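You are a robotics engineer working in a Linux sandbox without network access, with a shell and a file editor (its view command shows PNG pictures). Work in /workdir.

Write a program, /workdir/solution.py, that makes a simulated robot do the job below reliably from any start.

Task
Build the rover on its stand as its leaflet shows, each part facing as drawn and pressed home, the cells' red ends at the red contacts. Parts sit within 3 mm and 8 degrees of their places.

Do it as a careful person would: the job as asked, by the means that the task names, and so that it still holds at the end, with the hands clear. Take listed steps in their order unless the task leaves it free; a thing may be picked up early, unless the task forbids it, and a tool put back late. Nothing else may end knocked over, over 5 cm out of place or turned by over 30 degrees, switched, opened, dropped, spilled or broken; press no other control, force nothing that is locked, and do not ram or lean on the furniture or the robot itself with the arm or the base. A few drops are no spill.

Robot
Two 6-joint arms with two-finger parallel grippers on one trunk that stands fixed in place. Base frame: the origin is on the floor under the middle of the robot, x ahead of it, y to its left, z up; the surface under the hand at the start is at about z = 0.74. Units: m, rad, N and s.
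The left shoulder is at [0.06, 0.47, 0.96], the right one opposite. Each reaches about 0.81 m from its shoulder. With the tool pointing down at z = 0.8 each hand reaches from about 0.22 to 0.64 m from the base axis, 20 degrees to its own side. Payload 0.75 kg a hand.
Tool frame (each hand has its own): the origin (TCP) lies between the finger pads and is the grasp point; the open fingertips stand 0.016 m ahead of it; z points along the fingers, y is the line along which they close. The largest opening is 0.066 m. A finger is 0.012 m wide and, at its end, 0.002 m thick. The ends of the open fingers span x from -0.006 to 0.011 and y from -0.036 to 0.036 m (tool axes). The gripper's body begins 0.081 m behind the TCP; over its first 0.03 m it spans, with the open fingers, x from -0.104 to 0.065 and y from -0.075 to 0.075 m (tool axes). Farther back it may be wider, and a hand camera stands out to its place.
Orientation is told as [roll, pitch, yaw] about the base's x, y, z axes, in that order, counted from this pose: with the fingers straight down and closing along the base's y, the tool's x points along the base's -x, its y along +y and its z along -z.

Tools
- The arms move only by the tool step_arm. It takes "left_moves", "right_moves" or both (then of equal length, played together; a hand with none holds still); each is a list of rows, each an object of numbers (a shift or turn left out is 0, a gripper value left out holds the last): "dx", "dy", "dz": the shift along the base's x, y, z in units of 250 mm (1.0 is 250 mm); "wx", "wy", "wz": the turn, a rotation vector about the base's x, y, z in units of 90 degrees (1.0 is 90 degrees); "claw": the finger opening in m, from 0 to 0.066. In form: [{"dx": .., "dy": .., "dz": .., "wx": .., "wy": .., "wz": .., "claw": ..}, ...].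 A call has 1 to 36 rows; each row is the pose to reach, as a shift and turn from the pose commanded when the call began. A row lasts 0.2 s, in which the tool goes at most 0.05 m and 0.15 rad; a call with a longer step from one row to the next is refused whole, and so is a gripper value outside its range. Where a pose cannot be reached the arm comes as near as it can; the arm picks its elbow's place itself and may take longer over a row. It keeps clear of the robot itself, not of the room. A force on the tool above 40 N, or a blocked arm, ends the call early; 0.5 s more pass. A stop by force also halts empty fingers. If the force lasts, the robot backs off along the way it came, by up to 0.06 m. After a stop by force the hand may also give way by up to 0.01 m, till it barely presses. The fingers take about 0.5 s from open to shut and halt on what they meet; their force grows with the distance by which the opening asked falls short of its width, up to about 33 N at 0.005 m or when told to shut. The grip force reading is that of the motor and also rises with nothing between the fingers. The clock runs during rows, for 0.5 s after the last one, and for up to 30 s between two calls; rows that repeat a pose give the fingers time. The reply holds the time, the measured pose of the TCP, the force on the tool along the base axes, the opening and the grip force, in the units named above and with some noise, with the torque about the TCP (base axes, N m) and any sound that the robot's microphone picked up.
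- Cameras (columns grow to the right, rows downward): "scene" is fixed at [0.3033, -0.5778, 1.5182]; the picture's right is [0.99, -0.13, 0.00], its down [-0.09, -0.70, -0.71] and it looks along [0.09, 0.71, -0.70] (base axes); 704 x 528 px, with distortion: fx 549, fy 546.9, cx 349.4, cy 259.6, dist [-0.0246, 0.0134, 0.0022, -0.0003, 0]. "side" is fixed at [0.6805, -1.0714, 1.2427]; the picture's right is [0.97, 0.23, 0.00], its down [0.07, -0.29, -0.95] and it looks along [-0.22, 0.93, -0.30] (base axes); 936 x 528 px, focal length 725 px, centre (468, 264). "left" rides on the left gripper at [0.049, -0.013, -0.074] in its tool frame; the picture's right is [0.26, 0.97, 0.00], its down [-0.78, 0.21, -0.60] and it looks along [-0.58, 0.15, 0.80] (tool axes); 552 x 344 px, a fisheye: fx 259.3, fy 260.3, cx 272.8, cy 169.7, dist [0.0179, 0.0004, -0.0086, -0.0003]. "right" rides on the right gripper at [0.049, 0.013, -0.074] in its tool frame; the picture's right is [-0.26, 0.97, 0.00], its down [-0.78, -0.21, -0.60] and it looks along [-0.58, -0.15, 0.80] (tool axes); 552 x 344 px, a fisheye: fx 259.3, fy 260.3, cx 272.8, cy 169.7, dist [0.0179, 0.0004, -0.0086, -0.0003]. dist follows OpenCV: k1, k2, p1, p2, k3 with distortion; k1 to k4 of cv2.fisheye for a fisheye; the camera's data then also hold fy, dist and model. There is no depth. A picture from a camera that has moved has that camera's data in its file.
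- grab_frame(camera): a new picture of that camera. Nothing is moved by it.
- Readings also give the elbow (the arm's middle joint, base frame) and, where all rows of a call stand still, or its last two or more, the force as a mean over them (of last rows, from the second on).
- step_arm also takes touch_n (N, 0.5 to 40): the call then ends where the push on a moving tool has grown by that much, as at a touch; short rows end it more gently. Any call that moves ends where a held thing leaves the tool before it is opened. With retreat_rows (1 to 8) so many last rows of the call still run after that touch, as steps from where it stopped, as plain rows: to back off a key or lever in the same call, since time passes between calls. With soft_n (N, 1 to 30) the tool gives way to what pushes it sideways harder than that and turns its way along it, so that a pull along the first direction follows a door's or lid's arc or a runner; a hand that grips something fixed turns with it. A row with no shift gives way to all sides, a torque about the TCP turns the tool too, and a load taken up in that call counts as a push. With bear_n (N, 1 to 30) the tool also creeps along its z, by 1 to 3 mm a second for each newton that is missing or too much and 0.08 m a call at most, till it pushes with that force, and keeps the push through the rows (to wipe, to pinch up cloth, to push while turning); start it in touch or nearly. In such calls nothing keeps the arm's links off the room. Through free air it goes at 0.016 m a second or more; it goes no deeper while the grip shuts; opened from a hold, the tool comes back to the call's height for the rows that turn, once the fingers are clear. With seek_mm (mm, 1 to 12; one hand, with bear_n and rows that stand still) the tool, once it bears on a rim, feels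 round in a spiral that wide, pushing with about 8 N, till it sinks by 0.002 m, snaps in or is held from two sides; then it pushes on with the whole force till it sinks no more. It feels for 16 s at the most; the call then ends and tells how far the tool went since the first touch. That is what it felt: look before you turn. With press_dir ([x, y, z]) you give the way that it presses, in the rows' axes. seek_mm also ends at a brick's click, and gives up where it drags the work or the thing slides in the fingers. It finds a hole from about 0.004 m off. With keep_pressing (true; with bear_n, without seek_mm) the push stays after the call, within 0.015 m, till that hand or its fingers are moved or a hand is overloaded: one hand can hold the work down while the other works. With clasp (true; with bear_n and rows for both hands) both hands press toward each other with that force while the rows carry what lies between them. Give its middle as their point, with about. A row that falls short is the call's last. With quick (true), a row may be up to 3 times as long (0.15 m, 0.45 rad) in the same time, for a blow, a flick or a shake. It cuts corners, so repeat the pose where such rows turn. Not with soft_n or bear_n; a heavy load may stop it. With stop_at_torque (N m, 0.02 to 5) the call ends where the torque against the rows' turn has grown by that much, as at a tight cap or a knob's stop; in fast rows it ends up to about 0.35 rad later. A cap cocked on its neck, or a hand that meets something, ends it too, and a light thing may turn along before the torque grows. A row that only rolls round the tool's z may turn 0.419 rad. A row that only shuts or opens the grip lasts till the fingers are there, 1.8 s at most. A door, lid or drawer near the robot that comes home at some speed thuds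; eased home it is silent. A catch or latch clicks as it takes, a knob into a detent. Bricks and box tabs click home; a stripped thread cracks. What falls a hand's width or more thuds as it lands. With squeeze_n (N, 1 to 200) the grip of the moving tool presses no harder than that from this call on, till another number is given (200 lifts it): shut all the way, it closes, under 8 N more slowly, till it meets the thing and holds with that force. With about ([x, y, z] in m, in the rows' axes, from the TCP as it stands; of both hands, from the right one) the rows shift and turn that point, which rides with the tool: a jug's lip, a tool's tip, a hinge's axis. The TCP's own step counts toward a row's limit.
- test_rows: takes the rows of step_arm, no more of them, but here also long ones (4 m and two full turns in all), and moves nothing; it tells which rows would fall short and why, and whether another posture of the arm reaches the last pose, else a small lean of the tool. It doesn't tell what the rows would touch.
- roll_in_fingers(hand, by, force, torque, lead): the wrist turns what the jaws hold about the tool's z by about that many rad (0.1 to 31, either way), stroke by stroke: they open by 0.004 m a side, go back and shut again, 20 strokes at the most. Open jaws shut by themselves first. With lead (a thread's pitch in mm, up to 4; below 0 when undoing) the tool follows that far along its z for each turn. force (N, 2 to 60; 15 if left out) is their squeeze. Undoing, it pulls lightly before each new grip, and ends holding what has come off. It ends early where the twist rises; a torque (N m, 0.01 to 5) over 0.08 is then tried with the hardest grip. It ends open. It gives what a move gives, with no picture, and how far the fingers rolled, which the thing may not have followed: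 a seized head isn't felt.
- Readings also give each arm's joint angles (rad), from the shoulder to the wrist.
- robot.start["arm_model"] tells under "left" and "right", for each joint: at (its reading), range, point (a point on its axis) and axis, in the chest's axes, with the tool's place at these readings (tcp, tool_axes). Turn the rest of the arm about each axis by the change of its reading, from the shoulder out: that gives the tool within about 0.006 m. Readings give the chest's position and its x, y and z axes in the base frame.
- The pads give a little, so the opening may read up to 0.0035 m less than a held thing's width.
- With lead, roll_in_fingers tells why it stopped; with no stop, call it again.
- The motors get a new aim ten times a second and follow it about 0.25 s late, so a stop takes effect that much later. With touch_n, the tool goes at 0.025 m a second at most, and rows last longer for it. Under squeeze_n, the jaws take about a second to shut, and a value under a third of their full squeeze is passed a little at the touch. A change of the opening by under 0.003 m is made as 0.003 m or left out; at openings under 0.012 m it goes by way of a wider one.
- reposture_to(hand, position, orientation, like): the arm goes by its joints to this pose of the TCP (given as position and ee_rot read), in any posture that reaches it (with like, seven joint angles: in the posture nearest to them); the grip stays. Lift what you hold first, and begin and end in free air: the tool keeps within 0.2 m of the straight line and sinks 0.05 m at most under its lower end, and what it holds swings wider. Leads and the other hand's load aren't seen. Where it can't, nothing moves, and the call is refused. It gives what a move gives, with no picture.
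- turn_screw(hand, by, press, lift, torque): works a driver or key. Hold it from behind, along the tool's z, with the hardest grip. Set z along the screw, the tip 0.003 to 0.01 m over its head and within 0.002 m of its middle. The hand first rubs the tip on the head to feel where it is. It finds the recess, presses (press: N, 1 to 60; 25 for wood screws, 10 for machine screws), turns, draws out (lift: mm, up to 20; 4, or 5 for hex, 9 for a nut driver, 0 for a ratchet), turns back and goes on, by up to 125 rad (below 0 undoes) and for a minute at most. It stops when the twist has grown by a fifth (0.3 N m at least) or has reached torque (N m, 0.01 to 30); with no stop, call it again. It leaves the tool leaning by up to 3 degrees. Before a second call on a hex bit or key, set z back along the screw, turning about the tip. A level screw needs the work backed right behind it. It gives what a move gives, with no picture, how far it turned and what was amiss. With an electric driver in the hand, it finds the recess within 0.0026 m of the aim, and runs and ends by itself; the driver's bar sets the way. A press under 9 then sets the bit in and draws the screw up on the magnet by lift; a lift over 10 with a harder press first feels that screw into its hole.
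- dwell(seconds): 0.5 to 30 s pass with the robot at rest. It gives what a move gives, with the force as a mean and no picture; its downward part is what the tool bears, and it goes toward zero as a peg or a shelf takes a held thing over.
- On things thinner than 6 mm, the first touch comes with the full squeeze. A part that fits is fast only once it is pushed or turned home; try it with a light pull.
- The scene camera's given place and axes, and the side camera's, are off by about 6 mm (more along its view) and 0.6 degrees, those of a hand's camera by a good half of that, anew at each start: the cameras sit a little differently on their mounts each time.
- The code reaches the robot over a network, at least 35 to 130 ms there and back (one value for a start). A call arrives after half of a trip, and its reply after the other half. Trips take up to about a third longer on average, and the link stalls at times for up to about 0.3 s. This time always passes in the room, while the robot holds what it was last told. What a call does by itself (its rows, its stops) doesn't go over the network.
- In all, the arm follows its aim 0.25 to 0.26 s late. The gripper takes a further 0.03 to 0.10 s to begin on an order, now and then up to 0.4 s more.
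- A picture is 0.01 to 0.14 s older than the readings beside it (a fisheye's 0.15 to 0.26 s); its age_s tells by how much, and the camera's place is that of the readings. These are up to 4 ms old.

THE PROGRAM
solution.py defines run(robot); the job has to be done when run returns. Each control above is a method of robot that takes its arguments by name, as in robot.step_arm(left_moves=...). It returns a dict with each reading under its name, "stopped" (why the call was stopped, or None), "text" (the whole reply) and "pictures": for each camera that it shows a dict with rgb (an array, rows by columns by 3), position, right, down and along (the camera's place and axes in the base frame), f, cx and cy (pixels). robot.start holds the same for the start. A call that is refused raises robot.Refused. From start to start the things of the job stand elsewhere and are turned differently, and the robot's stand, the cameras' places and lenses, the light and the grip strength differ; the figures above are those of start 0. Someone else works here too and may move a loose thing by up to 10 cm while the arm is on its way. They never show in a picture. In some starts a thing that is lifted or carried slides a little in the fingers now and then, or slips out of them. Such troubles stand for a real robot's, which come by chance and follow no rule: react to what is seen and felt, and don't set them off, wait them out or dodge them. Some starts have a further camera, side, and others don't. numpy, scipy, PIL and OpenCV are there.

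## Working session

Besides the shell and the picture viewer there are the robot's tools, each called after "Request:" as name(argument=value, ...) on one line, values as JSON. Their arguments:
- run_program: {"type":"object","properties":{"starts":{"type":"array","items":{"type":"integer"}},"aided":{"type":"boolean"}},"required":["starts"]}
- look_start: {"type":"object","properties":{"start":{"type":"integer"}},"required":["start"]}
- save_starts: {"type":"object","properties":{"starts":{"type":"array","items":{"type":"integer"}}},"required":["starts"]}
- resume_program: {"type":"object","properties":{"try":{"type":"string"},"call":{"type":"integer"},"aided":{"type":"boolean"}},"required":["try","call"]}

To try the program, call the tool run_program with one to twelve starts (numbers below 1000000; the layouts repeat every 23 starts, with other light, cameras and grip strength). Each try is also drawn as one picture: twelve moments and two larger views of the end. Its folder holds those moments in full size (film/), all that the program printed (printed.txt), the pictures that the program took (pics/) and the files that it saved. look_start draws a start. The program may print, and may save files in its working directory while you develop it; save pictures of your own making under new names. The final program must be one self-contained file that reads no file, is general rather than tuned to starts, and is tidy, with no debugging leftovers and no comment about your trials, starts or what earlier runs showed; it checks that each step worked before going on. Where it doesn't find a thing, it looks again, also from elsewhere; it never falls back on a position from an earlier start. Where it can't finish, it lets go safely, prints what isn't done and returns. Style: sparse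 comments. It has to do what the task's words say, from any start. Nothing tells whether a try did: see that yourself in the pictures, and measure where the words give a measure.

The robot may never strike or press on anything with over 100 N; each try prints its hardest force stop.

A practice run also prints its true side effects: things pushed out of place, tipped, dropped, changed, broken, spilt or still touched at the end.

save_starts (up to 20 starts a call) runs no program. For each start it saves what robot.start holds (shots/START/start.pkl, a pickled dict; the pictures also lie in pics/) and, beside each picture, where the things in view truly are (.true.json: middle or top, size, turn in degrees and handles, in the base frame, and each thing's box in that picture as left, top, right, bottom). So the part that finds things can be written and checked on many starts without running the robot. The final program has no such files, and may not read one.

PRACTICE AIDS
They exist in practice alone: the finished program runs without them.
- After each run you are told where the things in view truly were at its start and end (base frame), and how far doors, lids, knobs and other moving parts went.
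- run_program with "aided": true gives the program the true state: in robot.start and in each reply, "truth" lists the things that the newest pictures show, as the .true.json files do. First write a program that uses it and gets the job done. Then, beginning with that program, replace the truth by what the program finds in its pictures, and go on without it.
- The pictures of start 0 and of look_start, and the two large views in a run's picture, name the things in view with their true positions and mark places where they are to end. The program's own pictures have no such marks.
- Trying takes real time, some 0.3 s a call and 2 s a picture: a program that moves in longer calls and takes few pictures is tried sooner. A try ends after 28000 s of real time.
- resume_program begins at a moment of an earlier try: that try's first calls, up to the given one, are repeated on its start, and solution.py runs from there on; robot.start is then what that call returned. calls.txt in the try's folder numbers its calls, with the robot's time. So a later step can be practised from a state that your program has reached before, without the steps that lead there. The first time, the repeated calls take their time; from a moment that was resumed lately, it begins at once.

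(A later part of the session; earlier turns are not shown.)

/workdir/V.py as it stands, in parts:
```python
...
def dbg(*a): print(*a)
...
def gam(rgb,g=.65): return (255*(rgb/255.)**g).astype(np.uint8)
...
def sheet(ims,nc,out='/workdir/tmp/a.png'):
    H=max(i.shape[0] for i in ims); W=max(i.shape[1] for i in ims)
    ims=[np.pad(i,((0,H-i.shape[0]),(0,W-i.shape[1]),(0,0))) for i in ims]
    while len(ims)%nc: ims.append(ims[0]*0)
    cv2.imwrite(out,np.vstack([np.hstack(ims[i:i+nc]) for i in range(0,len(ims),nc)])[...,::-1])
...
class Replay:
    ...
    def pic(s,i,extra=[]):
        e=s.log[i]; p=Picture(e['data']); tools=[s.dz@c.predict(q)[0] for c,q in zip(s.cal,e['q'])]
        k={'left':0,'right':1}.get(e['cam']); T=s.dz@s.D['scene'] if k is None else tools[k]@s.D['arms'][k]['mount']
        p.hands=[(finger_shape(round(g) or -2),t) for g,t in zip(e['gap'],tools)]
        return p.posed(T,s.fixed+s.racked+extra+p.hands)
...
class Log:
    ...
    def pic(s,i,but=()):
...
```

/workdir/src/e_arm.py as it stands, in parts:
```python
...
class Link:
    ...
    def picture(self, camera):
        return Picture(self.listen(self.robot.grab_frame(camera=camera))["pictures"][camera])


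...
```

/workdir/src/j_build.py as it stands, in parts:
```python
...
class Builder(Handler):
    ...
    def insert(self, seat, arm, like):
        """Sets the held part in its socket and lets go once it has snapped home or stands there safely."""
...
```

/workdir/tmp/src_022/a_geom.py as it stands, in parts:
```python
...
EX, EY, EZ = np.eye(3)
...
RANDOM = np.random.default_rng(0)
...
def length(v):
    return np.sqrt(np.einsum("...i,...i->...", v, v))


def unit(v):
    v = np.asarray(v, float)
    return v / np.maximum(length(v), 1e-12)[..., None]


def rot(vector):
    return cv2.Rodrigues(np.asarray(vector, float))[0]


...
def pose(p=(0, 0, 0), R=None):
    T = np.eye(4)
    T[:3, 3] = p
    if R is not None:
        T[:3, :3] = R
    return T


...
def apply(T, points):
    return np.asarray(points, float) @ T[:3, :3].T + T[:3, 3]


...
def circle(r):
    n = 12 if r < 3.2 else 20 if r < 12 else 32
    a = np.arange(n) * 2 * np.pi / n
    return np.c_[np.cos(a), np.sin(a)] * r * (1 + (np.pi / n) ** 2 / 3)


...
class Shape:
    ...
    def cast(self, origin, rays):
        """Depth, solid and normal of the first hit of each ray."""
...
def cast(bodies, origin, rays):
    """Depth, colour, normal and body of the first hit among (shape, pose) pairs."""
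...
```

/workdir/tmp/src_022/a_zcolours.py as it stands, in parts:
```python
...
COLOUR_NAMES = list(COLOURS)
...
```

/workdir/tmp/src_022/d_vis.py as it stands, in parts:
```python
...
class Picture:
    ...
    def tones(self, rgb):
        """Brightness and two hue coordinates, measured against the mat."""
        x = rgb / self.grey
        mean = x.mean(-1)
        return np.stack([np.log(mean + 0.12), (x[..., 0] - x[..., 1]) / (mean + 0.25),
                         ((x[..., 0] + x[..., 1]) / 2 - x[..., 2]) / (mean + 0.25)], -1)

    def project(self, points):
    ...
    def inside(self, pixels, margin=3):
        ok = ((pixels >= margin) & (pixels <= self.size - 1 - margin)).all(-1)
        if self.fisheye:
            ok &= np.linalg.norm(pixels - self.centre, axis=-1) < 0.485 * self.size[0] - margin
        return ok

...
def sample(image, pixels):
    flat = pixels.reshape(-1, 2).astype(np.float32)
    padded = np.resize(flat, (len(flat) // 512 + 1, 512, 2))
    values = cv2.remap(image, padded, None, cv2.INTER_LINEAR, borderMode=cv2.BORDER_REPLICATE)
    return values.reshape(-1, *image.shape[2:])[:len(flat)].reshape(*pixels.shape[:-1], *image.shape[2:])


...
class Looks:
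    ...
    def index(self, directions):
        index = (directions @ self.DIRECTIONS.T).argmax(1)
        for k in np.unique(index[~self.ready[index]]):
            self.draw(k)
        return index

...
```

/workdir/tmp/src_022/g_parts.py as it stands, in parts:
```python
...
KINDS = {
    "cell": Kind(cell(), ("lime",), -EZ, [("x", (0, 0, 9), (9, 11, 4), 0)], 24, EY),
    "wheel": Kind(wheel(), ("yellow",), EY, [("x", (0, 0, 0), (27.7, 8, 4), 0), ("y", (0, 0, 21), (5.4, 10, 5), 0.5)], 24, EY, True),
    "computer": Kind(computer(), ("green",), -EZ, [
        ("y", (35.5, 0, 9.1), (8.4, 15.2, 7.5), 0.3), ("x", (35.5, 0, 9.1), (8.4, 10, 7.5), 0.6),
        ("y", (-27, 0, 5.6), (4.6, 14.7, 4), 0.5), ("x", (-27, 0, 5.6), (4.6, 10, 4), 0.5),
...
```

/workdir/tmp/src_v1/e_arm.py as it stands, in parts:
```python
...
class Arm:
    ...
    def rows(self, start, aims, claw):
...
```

```bash
cd /workdir; cat src/d_vis.py
```

```text
# ---------------------------------------------------------------- pictures

class Picture:
    """A camera picture; T is the camera's pose in whatever frame the caller works in."""

    def __init__(self, data):
        self.rgb = data["rgb"]
        self.focal = np.array([data["f"], data.get("fy", data["f"])])
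        self.centre = np.array([data["cx"], data["cy"]])
        self.dist = np.array(data.get("dist", np.zeros(5)), float)
        self.fisheye = data.get("model") == "fisheye"
        u, _, v = np.linalg.svd(np.array([data["right"], data["down"], data["along"]]).T)
        self.T = pose(np.array(data["position"]) * 1000, u @ v)
        self.size = np.array(self.rgb.shape[1::-1])
        self.smooth = cv2.GaussianBlur(self.rgb.astype(np.float32), (0, 0), 0.6)
        self.grey = np.array([125, 120, 125], np.float32)
        self.bodies, self.hands, self.layers, self.sighted = [], [], {}, False

    def posed(self, T, bodies):
        """The same picture with its camera's pose and the bodies known to be in it."""
        other = copy.copy(self)
        for cached in ("backdrop", "clues"):
            vars(other).pop(cached, None)
        other.T, other.bodies = T, bodies
        if T is not self.T:
            other.layers = {}
            other.balance()
        return other

    def balance(self):
        """Takes the white balance from where the mat should show."""
        points = np.array([(x, y, 0) for x in range(-180, 401, 20) for y in range(-380, 381, 20)], float)
        points = points[self.inside(self.project(points), 10)]
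        colour = cast(self.bodies, self.T[:3, 3], unit(points - self.T[:3, 3]))[1]
        points = points[colour == COLOUR_NAMES.index("mat")]
        if len(points) >= 25:
            self.grey = np.median(sample(self.smooth, self.project(points)), 0)

    def backdrop(self):
        """Depth and colour of the known bodies at each pixel."""
        u, v = np.meshgrid(*(np.arange(0.5, n, 2) for n in self.size))
        pixels, rays = np.c_[u.ravel(), v.ravel()], None
        depth, colour = np.where(self.inside(pixels, 1), np.float32(5000), 0), np.full(u.size, -1, np.int8)
        for shape, T in self.bodies:
            if (shape, T.tobytes()) not in self.layers:
                rays = self.rays(pixels) if rays is None else rays
                d, c, _, body = cast([(shape, T)], self.T[:3, 3], rays)
                self.layers[shape, T.tobytes()] = np.flatnonzero(body == 0), d[body == 0].astype(np.float32), c[body == 0].astype(np.int8)
            index, d, c = self.layers[shape, T.tobytes()]
            nearer = d < depth[index]
            depth[index[nearer]], colour[index[nearer]] = d[nearer], c[nearer]
        return [x.reshape(u.shape).repeat(2, 0).repeat(2, 1)[:self.size[1], :self.size[0]] for x in (depth, colour)]

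    def clues(self):
        return Clues(self, self.T[:3, 3] + self.T[:3, 2], 1000)

    def hint(self, colours):
        """Where the picture shows these colours, or without any, edges, that nothing known explains."""
        known = cv2.erode(np.uint8(~np.isin(self.backdrop[1], (-1, COLOUR_NAMES.index("paper")))), np.ones((7, 7))) > 0
        if colours:
            return np.max([self.clues.favour(COLOUR_NAMES.index(c)) for c in colours], 0).clip(0) * known
        edges = np.linalg.norm(cv2.GaussianBlur(self.clues.edges, (0, 0), 1.5), axis=2)
        plain = (self.clues.favour(COLOUR_NAMES.index("grey")) > -0.7) & known
        return cv2.GaussianBlur((edges - 0.15).clip(0) * plain, (0, 0), 3)

    def tones(self, rgb):
        """Brightness and two hue coordinates, measured against the mat."""
        x = rgb / self.grey
        mean = x.mean(-1)
        return np.stack([np.log(mean + 0.12), (x[..., 0] - x[..., 1]) / (mean + 0.25),
                         ((x[..., 0] + x[..., 1]) / 2 - x[..., 2]) / (mean + 0.25)], -1)

    def project(self, points):
        x, y, z = ((np.atleast_2d(points) - self.T[:3, 3]) @ self.T[:3, :3]).T
        d = self.dist
        if self.fisheye:
            r = np.maximum(np.hypot(x, y), 1e-9)
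            a = np.minimum(np.arctan2(r, z), 1.6)
            s = a * (1 + a * a * (d[0] + a * a * (d[1] + a * a * (d[2] + a * a * d[3])))) / r
            s = np.where(a < 1.3, s, 3 / r)
            return np.c_[x * s, y * s] * self.focal + self.centre
        x, y = np.clip(np.array([x, y]) / np.maximum(z, 1e-3), -1.5, 1.5)
        r2 = x * x + y * y
        s = 1 + r2 * (d[0] + r2 * (d[1] + r2 * d[4]))
        return np.c_[x * s + 2 * d[2] * x * y + d[3] * (r2 + 2 * x * x),
                     y * s + 2 * d[3] * x * y + d[2] * (r2 + 2 * y * y)] * self.focal + self.centre

    def rays(self, pixels):
        x, y = ((np.atleast_2d(pixels) - self.centre) / self.focal).T
        d = self.dist
        if self.fisheye:
            r = np.maximum(np.hypot(x, y), 1e-9)
            a = r
            for _ in range(5):
                a = r / (1 + a * a * (d[0] + a * a * (d[1] + a * a * (d[2] + a * a * d[3]))))
            return np.c_[x * np.sin(a) / r, y * np.sin(a) / r, np.cos(a)] @ self.T[:3, :3].T
        u, v = x, y
        for _ in range(5):
            r2 = u * u + v * v
            s = 1 + r2 * (d[0] + r2 * (d[1] + r2 * d[4]))
            u, v = ((x - 2 * d[2] * u * v - d[3] * (r2 + 2 * u * u)) / s,
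                    (y - 2 * d[3] * u * v - d[2] * (r2 + 2 * v * v)) / s)
        return unit(np.c_[u, v, np.ones_like(u)]) @ self.T[:3, :3].T

    def inside(self, pixels, margin=3):
        ok = ((pixels >= margin) & (pixels <= self.size - 1 - margin)).all(-1)
        if self.fisheye:
            ok &= np.linalg.norm(pixels - self.centre, axis=-1) < 0.485 * self.size[0] - margin
        return ok

    def on_plane(self, pixels, z):
        rays = self.rays(pixels)
        return self.T[:3, 3] + rays * ((z - self.T[2, 3]) / np.minimum(rays[:, 2], -1e-3))[:, None]


def likeness(tones, colours):
    """How well each row of tones suits that row's colour, from 0 to 1."""
    z = (tones - TONE_MEANS[colours][:, None]) @ TONE_SCALES[colours]
    return 1 / (1 + ((z * z) @ (1 / 9, 1 / 14, 1 / 24)) ** 2)


def density(tones, colour):
    z = (tones - TONE_MEANS[colour].astype(np.float32)) @ TONE_SCALES[colour].astype(np.float32)
    x = 1 / (1 + np.einsum("...i,...i->...", z, z) / 5)
    return (x * x) ** 2 * np.float32(np.linalg.det(TONE_SCALES[colour]))


def sample(image, pixels):
    flat = pixels.reshape(-1, 2).astype(np.float32)
    padded = np.resize(flat, (len(flat) // 512 + 1, 512, 2))
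    values = cv2.remap(image, padded, None, cv2.INTER_LINEAR, borderMode=cv2.BORDER_REPLICATE)
    return values.reshape(-1, *image.shape[2:])[:len(flat)].reshape(*pixels.shape[:-1], *image.shape[2:])


class Outline:
    """The edge points of a body that a picture should show, with their matches in it."""

    def __init__(self, picture, shape, T, others=(), gap=3.0):
        self.picture = picture
        eye = picture.T[:3, 3]
        local = shape.points - apply(inv(T), eye)
        facing = (shape.normals * local[:, None]).sum(2) < 0
        reach = np.linalg.norm(local, axis=1)
        index = np.flatnonzero((shape.sharp | (facing[:, 0] != facing[:, 1]))
                               & (shape.lot * gap < shape.spacing * picture.focal[0] / reach))
        X = apply(T, shape.points[index])
        pixels = picture.project(X)
        along = picture.project(X + 0.1 * shape.tangents[index] @ T[:3, :3].T) - pixels
        keep = picture.inside(pixels) & (np.linalg.norm(along, axis=1) * reach[index] > 0.03 * picture.focal[0])
        index, pixels, across = index[keep], pixels[keep], unit(along[keep])[:, ::-1] * (1, -1)
        probes = pixels + np.array([-0.12, 0.12, -1.8, 1.8])[:, None, None] * across
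        hits = cast([(shape, T), *others], eye, picture.rays(probes.reshape(-1, 2)))
        depth, colour, normal, body = (h.reshape(4, len(index), *h.shape[1:]) for h in hits)
        depth = np.minimum(depth, 1e5)
        step = np.abs(depth[0] - depth[1]) > 1.5 + reach[index] * 0.005
        keep = ((np.abs(depth[:2].min(0) - reach[index]) < 0.5 + reach[index] * 0.006)
                & ((colour[0] != colour[1]) | step | ((normal[0] * normal[1]).sum(1) < 0.75))
                & ~(colour == COLOUR_NAMES.index("blind")).any(0))
        clean = [(colour[k] == colour[k + 2]) & (((normal[k] * normal[k + 2]).sum(1) > 0.5) | (body[k] < 0)) for k in (0, 1)]
        self.index, self.pixels, self.across = index[keep], pixels[keep], across[keep]
        self.points = shape.points[self.index]
        self.sides = colour[:2, keep].T
        self.upward = normal[:2, keep, 2].T
        self.clean = (clean[0] & clean[1])[keep]

    def match(self, width):
        """Looks across each edge point for the likeliest colour steps."""
        pace = 0.5 if width <= 4 else 1.0
        offsets = np.arange(-width - 3, width + 3.01, pace)
        grid = self.pixels[:, None] + offsets[None, :, None] * self.across[:, None]
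        along = (self.across[:, ::-1] * (1, -1))[:, None]
        profile = sum(sample(self.picture.smooth, grid + k * along) for k in (-1.2, 0, 1.2)) / 3
        k = int(1 / pace)
        slope = np.zeros_like(profile)
        slope[:, k:-k] = profile[:, 2 * k:] - profile[:, :-2 * k]
        size = np.linalg.norm(slope, axis=2)
        before, after = np.roll(size, 1, 1), np.roll(size, -1, 1)
        peak = (size > before) & (size >= after) & (np.abs(offsets) <= width)
        fine = offsets + pace * 0.5 * (before - after) / np.minimum(before + after - 2 * size, -1e-6)
        score = peak * self.plausible(profile, size, 2 * k)
        best = np.argsort(-score, 1)[:, :5]
        self.offsets, self.scores = np.take_along_axis(fine, best, 1), np.take_along_axis(score, best, 1)
        self.offsets[self.scores <= 0] = 0
        self.scores *= np.where(self.clean, 1, 0.3)[:, None]
        return self

    def plausible(self, profile, size, k):
        tones = self.picture.tones(profile)
        near, far = np.roll(tones, k, 1), np.roll(tones, -k, 1)
        a, b = self.sides.T
        fits = []
        for own, other, here in ((a, b, near), (b, a, far)):
            known = likeness(here, own)
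            rival = likeness(here, other)
            fits.append(np.where((own < 0)[:, None], 0.8 - 0.7 * rival, known / np.maximum(known + 0.5 * rival * (own != other)[:, None], 0.7)))
        return fits[0] * fits[1] * np.where(a == b, 0.4, 1.5)[:, None] * size ** 2 / (size ** 2 + 12 ** 2)

    def linear(self, T):
        """Where the points lie across their edges at pose T, and how that changes with a nudge."""
        X = apply(T, self.points)
        pixels = self.picture.project(X)
        gradient = np.stack([((self.picture.project(X + 0.01 * e) - pixels) * self.across).sum(1) * 100
                             for e in (EX, EY, EZ)], 1)
        return ((pixels - self.pixels) * self.across).sum(1), np.c_[gradient, np.cross(X - T[:3, 3], gradient)]

    def assign(self, now, sigma):
        """Weight and residual of each point, its matches weighed by how near they lie."""
        gaps = self.offsets - now[:, None]
        w = self.scores * np.exp(-0.5 * (gaps / sigma) ** 2)
        total = w.sum(1)
        return total / (total + 0.15), (w * gaps).sum(1) / (total + 1e-9)


def belief(shift, turn, R=np.eye(3)):
    """Information matrix for standard errors in mm and degrees along the axes R."""
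    blocks = [R @ np.diag(1 / np.broadcast_to(s, 3) ** 2.0) @ R.T for s in (np.array(shift), np.array(turn) * DEG)]
    return np.block([[blocks[0], np.zeros((3, 3))], [np.zeros((3, 3)), blocks[1]]])


def trust(picture, shape, T, slack):
    """How firmly one picture can fix a body's pose: far less along the line of sight than across it."""
    if not slack:
        return belief(0.02, 0.01)
    sight, M = apply(T, shape.middle) - picture.T[:3, 3], lever(T[:3, :3] @ shape.middle)
    return M.T @ belief((slack, slack, 0.025 * length(sight)), 1, swing(EZ, sight)) @ M


def fit_edges(shape, T, views, prior, widths=(8, 4, 2), anchor=None, gap=3.0, slack=0.0, rim=False):
    """Fits a body's pose to (picture, other bodies) views; gives the pose, its information and the outlines.

    slack is how many mm each view may be off across its line of sight; with rim only clear silhouette edges count."""
    anchor = T if anchor is None else anchor
    ties = [trust(picture, shape, T, slack) for picture, _ in views]
    own = [T] * len(views)
    for width in widths:
        outlines = [Outline(p, shape, A, others, gap).match(width) for (p, others), A in zip(views, own)]
        for o in outlines if rim else ():
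            o.scores *= (o.sides[:, :1] != o.sides[:, 1:]) * (o.scores > 0.3)
        lines = [o.linear(A) for o, A in zip(outlines, own)]
        offsets, steps = [between(T, A) for A in own], [np.zeros(6)] * len(views)
        held = prior @ between(T, anchor)
        for sigma in np.geomspace(width * 0.6, max(width * 0.15, 0.45), 8):
            info, pull, terms = np.zeros((6, 6)), held, []
            for outline, (now, J), offset, step, tie in zip(outlines, lines, offsets, steps, ties):
                w, r = outline.assign(now + J @ step, sigma)
                w = w / (1.0 + sigma ** 2)
                H = (J.T * w) @ J
                b, G = J.T @ (w * r) + H @ step, np.linalg.inv(H + tie)
                info, pull = info + tie @ G @ H, pull + tie @ G @ (b + H @ offset)
                terms.append((G, b - tie @ offset))
            common = np.linalg.solve(info + prior, pull)
            steps = [G @ (b + tie @ common) for (G, b), tie in zip(terms, ties)]
        T, own = nudged(T, common), [nudged(A, step) for A, step in zip(own, steps)]
        for outline, (now, J), step in zip(outlines, lines, steps):
            outline.weights, outline.residuals = outline.assign(now + J @ step, 0.7)
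    return T, (info + info.T) / 2, outlines


# ---------------------------------------------------------------- pose search

def sphere_points(n):
    z, a = 1 - (np.arange(n) + 0.5) * 2 / n, np.arange(n) * 2.399963
    return np.c_[np.sqrt(1 - z * z) * np.cos(a), np.sqrt(1 - z * z) * np.sin(a), z]


class Looks:
    """Samples of a shape's faces and edges as they show from each of many directions."""

    DIRECTIONS, FACES, EDGES = sphere_points(200), 80, 60

    def __init__(self, shape):
        n = len(self.DIRECTIONS)
        self.shape, self.ready = shape, np.zeros(n, bool)
        self.points = np.zeros((n, self.FACES + 2 * self.EDGES, 3), np.float32)
        self.colours, self.area, self.length = np.zeros((n, self.FACES), int), np.zeros(n), np.zeros(n)
        self.usual_area, self.usual_length = 1.5 * shape.half @ np.roll(shape.half, 1), 5 * shape.half.sum()

    def index(self, directions):
        index = (directions @ self.DIRECTIONS.T).argmax(1)
        for k in np.unique(index[~self.ready[index]]):
            self.draw(k)
        return index

    def draw(self, k):
        shape, R = self.shape, swing(EZ, self.DIRECTIONS[k])
        eye = shape.middle + R[:, 2] * (120 + 3 * shape.radius)
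        flat = (shape.vertices - shape.middle) @ R[:, :2]
        low, size = flat.min(0), np.ptp(flat, axis=0)
        lattice = (np.arange(600)[:, None] * (0.754878, 0.569840)) % 1
        rays = unit(shape.middle + (low + lattice * size) @ R[:, :2].T - eye)
        depth, which, _ = shape.cast(eye, rays)
        hit = np.flatnonzero(which >= 0)
        faces = np.resize(hit, self.FACES)
        to = shape.points - eye
        facing = (shape.normals * to[:, None]).sum(2) < 0
        weight = np.where(facing[:, 0] != facing[:, 1], 1, 0.5 * (shape.sharp & facing[:, 0]))
        weight = weight * np.linalg.norm(np.cross(shape.tangents, R[:, 2]), axis=1)
        edges = np.flatnonzero(shape.lot < weight)
        edges = edges[shape.cast(eye, unit(to[edges]))[0] > np.linalg.norm(to[edges], axis=1) - 0.5]
        self.area[k], self.length[k] = size.prod() * len(hit) / 600, len(edges) * shape.spacing
        edges = edges[np.linspace(0, len(edges) - 1, self.EDGES).astype(int)]
        self.points[k] = np.vstack([eye + rays[faces] * depth[faces, None], shape.points[edges],
                                    shape.points[edges] + 0.5 * shape.tangents[edges]])
        self.colours[k], self.ready[k] = shape.colours[which[faces]], True


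class Clues:
    """What speaks for a body near a spot in a picture: colours and edges that the known bodies don't explain."""

    def __init__(self, picture, spot, radius):
        self.picture, self.maps = picture, {}
        self.scale = picture.focal[0] / np.linalg.norm(spot - picture.T[:3, 3])
        centre, half = picture.project(spot)[0], 1.3 * radius * self.scale + 8
        self.low = np.clip(centre - half, 0, picture.size - 8).astype(int)
        self.high = np.clip(centre + half, self.low + 8, picture.size).astype(int)
        window = np.s_[self.low[1]:self.high[1], self.low[0]:self.high[0]]
        self.depth, known = (x[window] for x in picture.backdrop)
        self.rgb = picture.smooth[window]
        self.tones = picture.tones(self.rgb)
        self.usual = 0.02
        for colour, name in enumerate(COLOUR_NAMES):
            here = cv2.blur((known == colour).astype(np.float32), (5, 5))
            self.usual = self.usual + (np.minimum(2 * here, 1) * 0.6 + (0.1 if name == "mat" else 0.01)) * density(self.tones, colour)
        gx, gy = (cv2.Sobel(self.rgb, -1, *d, scale=1 / 8) for d in ((1, 0), (0, 1)))
        xx, yy, xy = (gx * gx).sum(2), (gy * gy).sum(2), (gx * gy).sum(2)
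        floor = 6 + 6 * np.percentile(xx + yy, 35)
        drawn = cv2.morphologyEx(known.astype(np.uint8), cv2.MORPH_GRADIENT, np.ones((5, 5))) > 0
        self.edges = np.stack([yy - xx, -2 * xy], -1) * (np.where(drawn, np.float32(0.3), 1) / (xx + yy + floor))[..., None]

    def favour(self, colour):
        p = density(self.tones, colour)
        return (p - self.usual) / (p + self.usual)

    def blurred(self, colours, blur):
        if (colours, blur) not in self.maps:
            maps = np.dstack([self.favour(c) for c in colours] + [self.edges * np.float32(np.hypot(1, blur / 2))])
            self.maps[colours, blur] = cv2.GaussianBlur(maps, (0, 0), blur)
        return self.maps[colours, blur]

    def scores(self, looks, Ts, spread):
        """Colour and edge support for each pose, about 1 at best; spread is the poses' error in mm."""
        colours = np.unique(looks.shape.colours)
        maps = self.blurred(tuple(colours), 2.0 ** np.clip(np.round(np.log2(0.5 * spread * self.scale)), -1, 3))
        eye, R, p = self.picture.T[:3, 3], Ts[:, :3, :3], Ts[:, :3, 3]
        index = looks.index(np.einsum("hji,hj->hi", R, eye - p) - looks.shape.middle)
        points = looks.points[index] @ R.transpose(0, 2, 1) + p[:, None]
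        pixels = self.picture.project(points.reshape(-1, 3)).reshape(len(Ts), -1, 2) - self.low
        n, m = looks.FACES, looks.FACES + looks.EDGES
        at = np.clip(pixels[:, :m] + 0.5, 0, self.high - self.low - 1)
        u, v = at.astype(int).transpose(2, 0, 1)
        shown = (length(at - pixels[:, :m]) < 2) & (self.depth[v, u] > length(points[:, :m] - eye) - 3 - spread)
        faces = maps[v[:, :n], u[:, :n], np.searchsorted(colours, looks.colours[index])]
        dx, dy = unit(pixels[:, m:] - pixels[:, n:m]).transpose(2, 0, 1)
        edges = maps[v[:, n:], u[:, n:], -2] * (dx * dx - dy * dy) + maps[v[:, n:], u[:, n:], -1] * 2 * dx * dy
        return ((faces * shown[:, :n]).mean(1) * looks.area[index] / looks.usual_area,
                ((edges - 0.15) * shown[:, n:]).mean(1) * looks.length[index] / looks.usual_length)


def jittered(Ts, centre, shift, turn, copies):
    """Copies of each pose, moved at random about a point of the body; the first copy stays."""
    size = RANDOM.uniform(0.3, 1, (len(Ts), copies, 2, 1)) * (RANDOM.random((len(Ts), copies, 2, 1)) < 0.8)
    size[:, 0] = 0
    steps = RANDOM.normal(size=(len(Ts), copies, 2, 3)) * size
    R = Rotation.from_rotvec((steps[:, :, 1] * turn).reshape(-1, 3)).as_matrix().reshape(len(Ts), copies, 3, 3) @ Ts[:, None, :3, :3]
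    return poses((Ts[:, :3, :3] @ centre + Ts[:, :3, 3])[:, None] + steps[:, :, 0] * shift - R @ centre, R)


def anneal(score, Ts, centre, shifts, turns, copies=24):
    """Lets each pose climb score(poses, spread) in ever smaller random steps; the best comes first."""
    for shift, turn in zip(shifts, turns):
        tried = jittered(Ts, centre, shift, turn * DEG, copies)
        scores = score(tried.reshape(-1, 4, 4), np.max(shift)).reshape(len(Ts), copies)
        Ts = tried[np.arange(len(Ts)), scores.argmax(1)]
    order = np.argsort(-scores.max(1))
    return Ts[order], scores.max(1)[order]
```

```bash
cd /workdir; sed -n 95,262p src/a_geom.py; cat src/a_zcolours.py | cut -c1-150
```

```text
def circle(r):
    n = 12 if r < 3.2 else 20 if r < 12 else 32
    a = np.arange(n) * 2 * np.pi / n
    return np.c_[np.cos(a), np.sin(a)] * r * (1 + (np.pi / n) ** 2 / 3)


def loft(rings, at, axis):
    points = np.vstack([np.c_[ring + at, np.full(len(ring), h)] for ring, h in rings])
    return points[:, {"z": [0, 1, 2], "y": [0, 2, 1], "x": [2, 0, 1]}[axis]]


def box(colour, at, half, span, wall=0.0, corner=0.0, axis="z"):
    """A block, or with a wall a socket; at and half are across the axis."""
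    outer = loft([(rectangle(*half, corner), h) for h in span], at, axis)
    hole = loft([(rectangle(half[0] - wall, half[1] - wall), h) for h in span], at, axis) if wall else None
    return colour, outer, hole, corner, axis


def rod(colour, at, profile, bore=0.0, axis="z"):
    """A turned piece; profile lists (radius, height)."""
    outer = loft([(circle(r), h) for r, h in profile], at, axis)
    hole = loft([(circle(bore), h) for _, h in (profile[0], profile[-1])], at, axis) if bore else None
    return colour, outer, hole, max(r for r, _ in profile), axis


def hull(points):
    """Planes of the convex hull, and its edges as (vertex, vertex, plane, plane)."""
    h = ConvexHull(points)
    planes, face = np.unique(np.round(h.equations, 4) + 0.0, axis=0, return_inverse=True)
    face = face.ravel()
    edges = [(*np.delete(h.simplices[i], k), face[i], face[j])
             for i in range(len(face)) for k, j in enumerate(h.neighbors[i])
             if i < j and planes[face[i], :3] @ planes[face[j], :3] < 0.9999]
    return planes, np.array(edges)


class Shape:
    """Convex solids, some with a hole through them, and points along their edges."""

    def __init__(self, solids, spacing=1.0):
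        self.solids, self.colours, rows, vertices = [], [], [], []
        for colour, outer, hole, _, _ in solids:
            planes, bore = None, None
            for points in (outer, hole):
                if points is None:
                    continue
                found, edges = hull(points)
                base = sum(map(len, vertices))
                vertices.append(points)
                for i, j, a, b in edges:
                    n = max(1, int(np.linalg.norm(points[i] - points[j]) / spacing))
                    rows += [(base + i, base + j, (k + 0.5) / n, *found[a, :3], *found[b, :3], len(self.solids))
                             for k in range(n)]
                if points is outer:
                    planes = found
                else:
                    bore = found[np.abs(found[:, :3] @ unit(hole[len(hole) // 2] - hole[0])) < 0.5]
            self.solids.append((planes, bore, outer))
            self.colours.append(COLOUR_NAMES.index(colour))
        self.colours = np.array(self.colours)
        self.centres = np.array([(v.min(0) + v.max(0)) / 2 for _, _, v in self.solids])
        self.halves = np.array([np.ptp(v, axis=0) / 2 for _, _, v in self.solids])
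        self.radii = np.array([np.linalg.norm(v - c, axis=1).max() for (_, _, v), c in zip(self.solids, self.centres)])
        self.corners = np.array([solid[3] for solid in solids], np.float32)
        self.across = np.array([[a != solid[4] for a in "xyz"] for solid in solids], np.float32)
        self.vertices = np.vstack(vertices)
        rows = np.array(rows)
        self.ends, self.share = rows[:, :2].astype(int), rows[:, 2:3]
        a, b = self.vertices[self.ends[:, 0]], self.vertices[self.ends[:, 1]]
        self.points, self.tangents = a + (b - a) * self.share, unit(b - a)
        self.normals = rows[:, 3:9].reshape(-1, 2, 3)
        self.owner = rows[:, 9].astype(int)
        self.sharp = (self.normals[:, 0] * self.normals[:, 1]).sum(1) < 0.7
        self.spacing = spacing
        self.lot = (np.arange(len(rows)) * 0.618034) % 1
        self.middle = (self.vertices.min(0) + self.vertices.max(0)) / 2
        self.half = np.ptp(self.vertices, axis=0) / 2
        self.radius = np.linalg.norm(self.vertices - self.middle, axis=1).max()

    def distance(self, points, most):
        """Distance of each point to the solids, taken as filled, rounded blocks; told up to a limit."""
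        least = np.full(len(points), np.inf, np.float32)
        points = np.ascontiguousarray(points.T, np.float32)
        near = length(np.clip(self.centres, points.min(1), points.max(1)) - self.centres) < self.radii + most
        for centre, half, corner, across in zip(self.centres[near], self.halves[near], self.corners[near], self.across[near]):
            q = np.abs(points - centre[:, None].astype(np.float32)) - (half - corner * across)[:, None].astype(np.float32)
            q = np.maximum(q, 0) ** 2
            least = np.minimum(least, np.maximum(np.sqrt(across @ q) - corner, 0) ** 2 + (1 - across) @ q)
        return np.sqrt(least)

    def cast(self, origin, rays):
        """Depth, solid and normal of the first hit of each ray."""
        depth, which, normal = np.full(len(rays), np.inf), np.full(len(rays), -1), np.zeros((len(rays), 3))
        to = self.centres - origin
        along = to @ rays.T
        near = along > np.sqrt(np.maximum((to * to).sum(1) - self.radii ** 2, 0))[:, None] - 1e-6
        near[(to * to).sum(1) < self.radii ** 2] = True
        for k in np.flatnonzero(near.any(1)):
            index = np.flatnonzero(near[k])
            planes, bore, _ = self.solids[k]
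            t0, n0, t1, _ = self.chord(planes, origin, rays[index])
            if bore is not None:
                h0, _, h1, n1 = self.chord(bore, origin, rays[index])
                within = (h0 < t0) & (t0 < h1)
                t0 = np.where(within, h1, t0)
                n0[within] = -n1[within]
            hit = (t0 < t1) & (t0 > 0) & (t0 < depth[index])
            index = index[hit]
            depth[index], which[index], normal[index] = t0[hit], k, n0[hit]
        return depth, which, normal

    @staticmethod
    def chord(planes, origin, rays):
        slope = rays @ planes[:, :3].T
        slope[np.abs(slope) < 1e-9] = 1e-9
        t = -(planes[:, :3] @ origin + planes[:, 3]) / slope
        entry, leave = np.where(slope < 0, t, -np.inf), np.where(slope > 0, t, np.inf)
        i, j, row = entry.argmax(1), leave.argmin(1), np.arange(len(rays))
        return entry[row, i], planes[i, :3], leave[row, j], planes[j, :3]


def cast(bodies, origin, rays):
    """Depth, colour, normal and body of the first hit among (shape, pose) pairs."""
    n = len(rays)
    depth, colour, normal, body = np.full(n, np.inf), np.full(n, -1), np.zeros((n, 3)), np.full(n, -1)
    for k, (shape, T) in enumerate(bodies):
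        R = T[:3, :3]
        to = apply(T, shape.middle) - origin
        reach = to @ to - shape.radius ** 2
        index = np.flatnonzero(rays @ to > np.sqrt(reach)) if reach > 0 else np.arange(n)
        if not len(index):
            continue
        d, which, nrm = shape.cast((origin - T[:3, 3]) @ R, rays[index] @ R)
        hit = d < depth[index]
        index = index[hit]
        depth[index], colour[index], normal[index], body[index] = d[hit], shape.colours[which[hit]], nrm[hit] @ R.T, k
    return depth, colour, normal, body


def clearance(bodies, centres, radii, most=30.0):
    """Least room between (shape, pose) pairs and each set of spheres, told up to a limit."""
    least = np.full(len(centres), float(most))
    for group in (radii > 12, radii <= 12):
        sets = np.flatnonzero(least > -10)
        if not group.any() or not len(sets):
            continue
        points, reach = centres[sets][:, group].reshape(-1, 3), np.tile(radii[group], len(sets))
        room, low, high = np.full(len(points), float(most)), points.T.copy().min(1), points.T.copy().max(1)
        for shape, T in bodies:
            middle, half = apply(T, shape.middle), np.abs(T[:3, :3]) @ shape.half
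            if length(np.maximum(np.abs(np.clip(middle, low, high) - middle) - half, 0)) > most + radii[group].max():
                continue
            local = (points - T[:3, 3]) @ T[:3, :3]
            index = np.flatnonzero(length(np.maximum(np.abs(local - shape.middle) - shape.half, 0)) <= room.clip(0) + reach)
            if len(index):
                room[index] = np.minimum(room[index], shape.distance(local[index], most + reach[index].max()) - reach[index])
        least[sets] = np.minimum(least[sets], room.reshape(len(sets), -1).min(1))
    return least


def sphere_gap(centres, radii, others, sizes):
    """Least room between each set of spheres and one other set."""
    room = np.empty(len(centres))
    for k in range(0, len(centres), 100):
        a = centres[k:k + 100]
        squares = (a * a).sum(2)[..., None] - 2 * a @ others.T + (others * others).sum(1)
        room[k:k + 100] = ((np.sqrt(np.abs(squares)) - sizes).min(2) - radii).min(1)
    return room


# ---------------------------------------------------------------- colours

# Against the mat: log brightness and its spread; two hue coordinates, their spread outward and sideways.
COLOURS = dict(
    blue=(-0.04, 0.28, -0.30, -0.54, 0.18, 0.05), black=(-1.10, 0.42, 0.06, 0.10, 0.15, 0.07),
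    white=(0.30, 0.32, 0.03, 0.10, 0.06, 0.035), red=(-0.25, 0.38, 0.91, 0.53, 0.30, 0.06),
    yellow=(-0.33, 0.32, 0.22, 0.85, 0.20, 0.05), green=(-0.55, 0.30, -0.63, 0.08, 0.24, 0.06),
    lime=(-0.04, 0.27, -0.53, 0.24, 0.16, 0.05), orange=(-0.06, 0.30, 0.48, 0.70, 0.26, 0.05),
    copper=(-0.50, 0.40, 0.54, 0.63, 0.19, 0.06), pink=(0.18, 0.27, 0.57, 0.14, 0.17, 0.04),
    teal=(0.02, 0.27, -0.57, -0.23, 0.19, 0.04), silver=(0.15, 0.42, 0.03, 0.08, 0.09, 0.06),
    grey=(0.06, 0.32, 0.0, 0.01, 0.04, 0.03), mat=(0.0, 0.22, 0.0, 0.01, 0.04, 0.03),
    wood=(0.31, 0.20, 0.14, 0.29, 0.11, 0.04), blind=(-1.30, 0.37, 0.10, 0.21, 0.10, 0.05),
    paper=(0.30, 0.32, 0.03, 0.10, 0.06, 0.035), slate=(0.12, 0.22, -0.10, -0.07, 0.04, 0.03))
COLOUR_NAMES = list(COLOURS)
TONE_MEANS = np.array([(light, a, b) for light, _, a, b, _, _ in COLOURS.values()])
TONE_SCALES = np.array([rot(EX * np.arctan2(b, a)) / (spread, outward, sideways)
                        for _, spread, a, b, outward, sideways in COLOURS.values()])
```

```bash
cd /workdir; cat > tmp/lens.py <<'E'
import sys; sys.path.insert(0,'/workdir')
from V import *
shape=KINDS['mast'].shape; FLIP=pose((-4,0,0),rot(np.pi*EZ)); BL=COLOUR_NAMES.index('black')
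SP=np.array([(x,y,88+z) for x in (-17.5,-15) for y,z in np.vstack([circle(2.9)*1.6,circle(2.9)[::3]*.7])])
def site(p,T):
    X=apply(T,SP); eye=p.T[:3,3]; px=p.project(X)
    d,c,_,b=cast([(shape,T)]+p.bodies,eye,unit(X-eye)); ok=(c==BL)&(b==0)&p.inside(px)
    d,c,_,b=cast([(shape,T@FLIP)],eye,unit(X-eye))
    t=p.tones(sample(p.smooth,px))[:,0]
    return ok.mean(),np.median(t[ok]) if ok.sum()>3 else np.nan, (c[ok]>=0).mean() if ok.any() else 0
ims=[]; rows=[]
for run in sys.argv[1:]:
    L=Log(run)
    for M in L.matches:
        if M['name']!='mast' or M['score']<0.25: continue
        i=M['pic']; n=len(M['cam'])
        for j,T,g in zip(range(i-n+1,i+1),M['cam'],M['grey']):
            p=L.pic(j,('mast',)); p.grey=g; p.T=T
            a,b=site(p,M['found']),site(p,M['found']@FLIP); rows.append((run,j,*a,*b))
            if (a[0]>.3 and a[1]>-0.8) or (b[0]>.3 and b[1]<-0.7):
                X=apply(M['found'],(0,0,88)); c=p.project(X)[0]; r=40*p.focal[0]/length(X-T[:3,3]); k=130/r
                A=np.array([[k,0,130-k*c[0]],[0,k,130-k*c[1]]]); im=cv2.warpAffine(gam(p.rgb),A,(260,260),flags=cv2.INTER_CUBIC)
                for TT,col in ((M['found'],(0,255,0)),(M['found']@FLIP,(255,0,0))):
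                    for uv in p.project(apply(TT,SP))@A[:,:2].T+A[:,2]: cv2.circle(im,tuple(uv.astype(int)),1,col,-1)
                cv2.putText(im,'%s p%d'%(run[:3]+run[9:],j),(3,14),0,.45,(255,255,0),1); cv2.putText(im,'A %.1f %.2f B %.1f %.2f'%(a[0],a[1],b[0],b[1]),(3,30),0,.45,(255,255,0),1); ims.append(im)
R=np.array([r[2:] for r in rows])
print(len(R))
for name,k in (('A',0),('B',3)):
    ok=R[:,k]>.3; print(name,ok.sum(),np.percentile(R[ok,k+1],[0,5,10,25,50,75,90,95,100]))
print(len(ims)); sheet(ims[:30],6)
E
OMP_NUM_THREADS=1 python tmp/lens.py $(cd runs; ls -d 022_* 019_* | grep -v "019_start36\|019_start25")
```

```text
243
A 125 [-2.09 -2.08 -2.07 -2.02 -1.68 -1.38 -0.92 -0.72  0.14]
B 141 [-1.58 -1.25 -0.86 -0.38 -0.16 -0.01  0.15  0.3   0.7 ]
29
```

View /workdir/tmp/a.png

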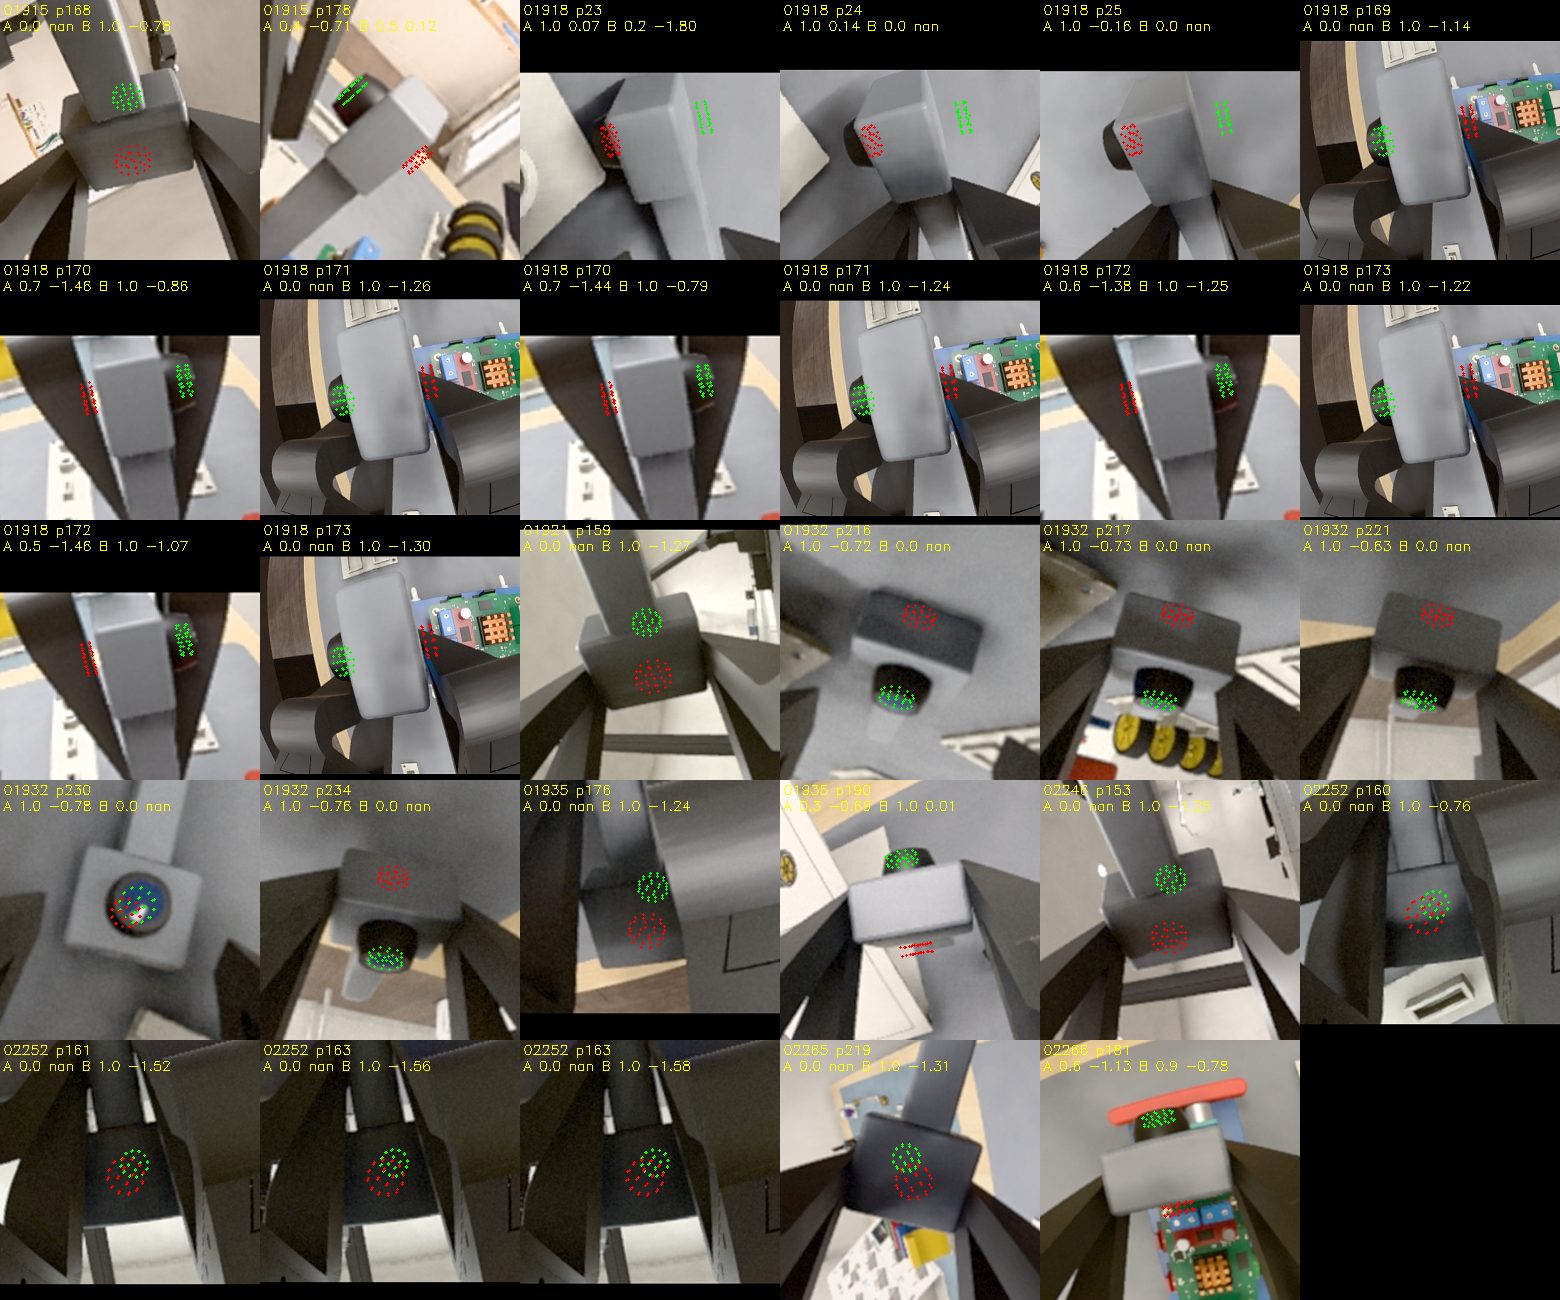

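```bash
cd /workdir; cat > tmp/lens.py <<'E'
import sys; sys.path.insert(0,'/workdir')
from V import *
ABOUT_FACE = pose((-4, 0, 0), rot(np.pi * EZ))
def facing(T, picture):
    shape, eye = KINDS["mast"].shape, picture.T[:3, 3]
    spots = apply(T, RANDOM.uniform((-18, -14, 77), (14, 14, 99), (600, 3)))
    spots = spots[picture.inside(picture.project(spots))]
    tones = picture.tones(sample(picture.smooth, picture.project(spots)))[:, 0]
    hits = [cast([(shape, A)] + picture.bodies, eye, unit(spots - eye)) for A in (T, T @ ABOUT_FACE)]
    names = [np.array(COLOUR_NAMES + [""])[colour] for _, colour, _, _ in hits]
    head, total = (names[0] == "grey") & (names[1] == "grey"), 0.0
    out=[]
    for k, sign in ((0, 1), (1, -1)):
        lens = (names[k] == "black") & (hits[k][3] == 0) & np.isin(names[1 - k], ("grey", "mat"))
        if lens.sum() > 5 and head.sum() > 30:
            d=np.median(tones[head]) - np.median(tones[lens]); out.append((k,lens.sum(),d))
            total += sign * min(lens.sum() / 30, 1) * np.clip(d - 0.35, -0.35, 0.35)
    return total,out
A=[]
for run in sys.argv[1:]:
    L=Log(run); line=[]; last=-1
    ex=[int(x) for x in re.findall(r'p(\d+) examine mast',open(f'/workdir/runs/{run}/dbg.txt').read())]
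    for M in L.matches:
        if M['name']!='mast' or M['pic']==last: continue
        i=M['pic']; n=len(M['cam'])
        if any(last<e<i for e in ex): line.append('|')
        last=i
        for j,T,g in zip(range(i-n+1,i+1),M['cam'],M['grey']):
            p=L.pic(j,('mast',)); p.grey=g; p.T=T
            t,out=facing(M['found'],p); A+=out; line.append('%d'%round(t*20)+('?' if M['score']<.25 else ''))
    print(run,' '.join(line))
A=np.array(A)
for k in (0,1): print(k,np.percentile(A[(A[:,0]==k)&(A[:,1]>15),2],[0,5,10,25,50,75,90,95,100]),np.percentile(A[A[:,0]==k,1],[10,50,90]))
E
OMP_NUM_THREADS=1 python tmp/lens.py $(cd runs; ls -d 022_* 019_*)
```

```text
019_start15 | 7 7 7 | 7 7 7 7 7? -6? 5 -6 2 -6 -7 3
019_start16 | 7 7 7 0 -6 -6 2 -5 6 -5 0 7
019_start18 | -9 -7 -7 | 8 2? 0 0 1 0 0 7 0
019_start21 | 7 7 5 5 -3 -6? 7 -6 6 -6 -1 6
019_start25 | 7 7 7 2 -4 -6? -6? -5? -6? -5 -6? -5? -5? -5? -5? -5? -6? -6? -6? -6? -6? -4 | 7 7? 7? 7? 5? 7? 2? 7? 2? 7 7 7 7 9? 7? 6 7 7 7 6 6
019_start32 | 7 7 7? | 7 7 7 | 7 7? | 7 7 7 2 -7 -7? | 5 7 7 7 | 6 | 7 6 7 0? | 7 | 4 0? | 7 7 0 7 1 0
019_start35 | 7 7 7 7 | 7 7? -6 6 | 7 7 7 -2 -6 -7 3 -7 0 -7 -3 1
019_start36 | 7 7? 7 | 7 7 6 -2 -5 -7 -7? -3 0? | 0 0? 0? -7? 0? 0? 1? 0? 7? 0? -7? 0? -7? 0? 0? 0? 0? -7? 0? 0? 7? 0? 0? -7? 0? 0? 0? | 7
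022_start46 | 7 7 3 0 -3 -6? 7 -6 7 -6 -5 7
022_start50 | 7 7 7 | 10 7? 2? 7 0 7 0 7 0 7 1
022_start52 | 7 7 7 | 7 7 7 7 7 -1
022_start54 | 7 7 -7 7 | 7 7 7 -4 -6 -7 7 -7 7 -7 0 7
022_start56 | 7 7 7 -5 -6 -6 7 -6 -1 7
022_start60 | 7 | 3 | 0 | 7 | 7 7 7 4 -7 -2 6 0 6 -4 0 5
022_start65 | 6 4 3 -3 -7 -7 7 -7 6 -6 5 -5
022_start66 | 11 5? 0 5? 0? 2 -2
0 [-0.67 -0.06  0.    0.05  0.1   0.63  1.22  1.39  1.59] [ 23. 174. 213.]
1 [-1.58 -0.84 -0.63 -0.28 -0.08  0.    0.07  0.16  0.91] [ 24.6 102.  201.8]
```

```bash
cd /workdir; sed -i 's/if lens.sum() > 5 and head.sum() > 30:/if lens.sum() > 5 and head.sum() > 30 and np.median(tones[head]) > -0.8:/' tmp/lens.py; OMP_NUM_THREADS=1 python tmp/lens.py $(cd runs; ls -d 022_* 019_*)
```

```text
019_start15 | 7 7 7 | 7 7 0 7 7? 0? 5 0 2 0 0 3
019_start16 | 7 7 7 0 0 0 2 0 6 0 0 7
019_start18 | -9 -7 -7 | 0 2? 0 0 1 0 0 7 0
019_start21 | 7 7 0 0 0 0? 7 0 6 0 0 6
019_start25 | 7 7 0 0 0 0? 0? 0? 0? 0 0? 0? 0? 0? 0? 0? 0? 0? 0? 0? 0? 0 | 0 0? 7? 7? 0? 7? 0? 0? 2? 7 7 7 7 9? 7? 6 7 7 7 6 6
019_start32 | 7 7 7? | 7 7 7 | 7 7? | 7 7 7 0 0 -7? | 0 0 7 7 | 6 | 7 6 7 0? | 7 | 0 0? | 7 7 0 7 0 0
019_start35 | 7 7 0 0 | 0 0? -6 6 | 7 7 7 0 0 0 3 0 0 0 0 1
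019_start36 | 7 7? 0 | 7 7 6 0 0 0 0? 0 0? | 0 0? 0? -7? 0? 0? 1? 0? 7? 0? -7? 0? -7? 0? 0? 0? 0? -7? 0? 0? 7? 0? 0? -7? 0? 0? 0? | 7
022_start46 | 7 7 0 0 0 0? 7 0 7 0 0 7
022_start50 | 7 7 7 | 10 7? 2? 7 0 7 0 7 0 7 1
022_start52 | 7 7 7 | 7 0 0 7 0 -1
022_start54 | 7 7 -7 7 | 7 7 0 0 0 0 7 0 7 0 0 7
022_start56 | 7 7 7 0 0 0 7 0 0 7
022_start60 | 7 | 3 | 0 | 7 | 7 7 7 0 0 0 6 0 6 0 0 5
022_start65 | 6 4 0 0 0 0 7 0 6 0 5 0
022_start66 | 11 5? 0 0? 0? 0 -2
0 [-0.43 -0.2  -0.07  0.42  1.03  1.26  1.44  1.46  1.59] [ 14.3  63.5 148.6]
1 [-0.85 -0.65 -0.45 -0.21 -0.07  0.    0.06  0.11  0.91] [ 25.2 101.  197.8]
```

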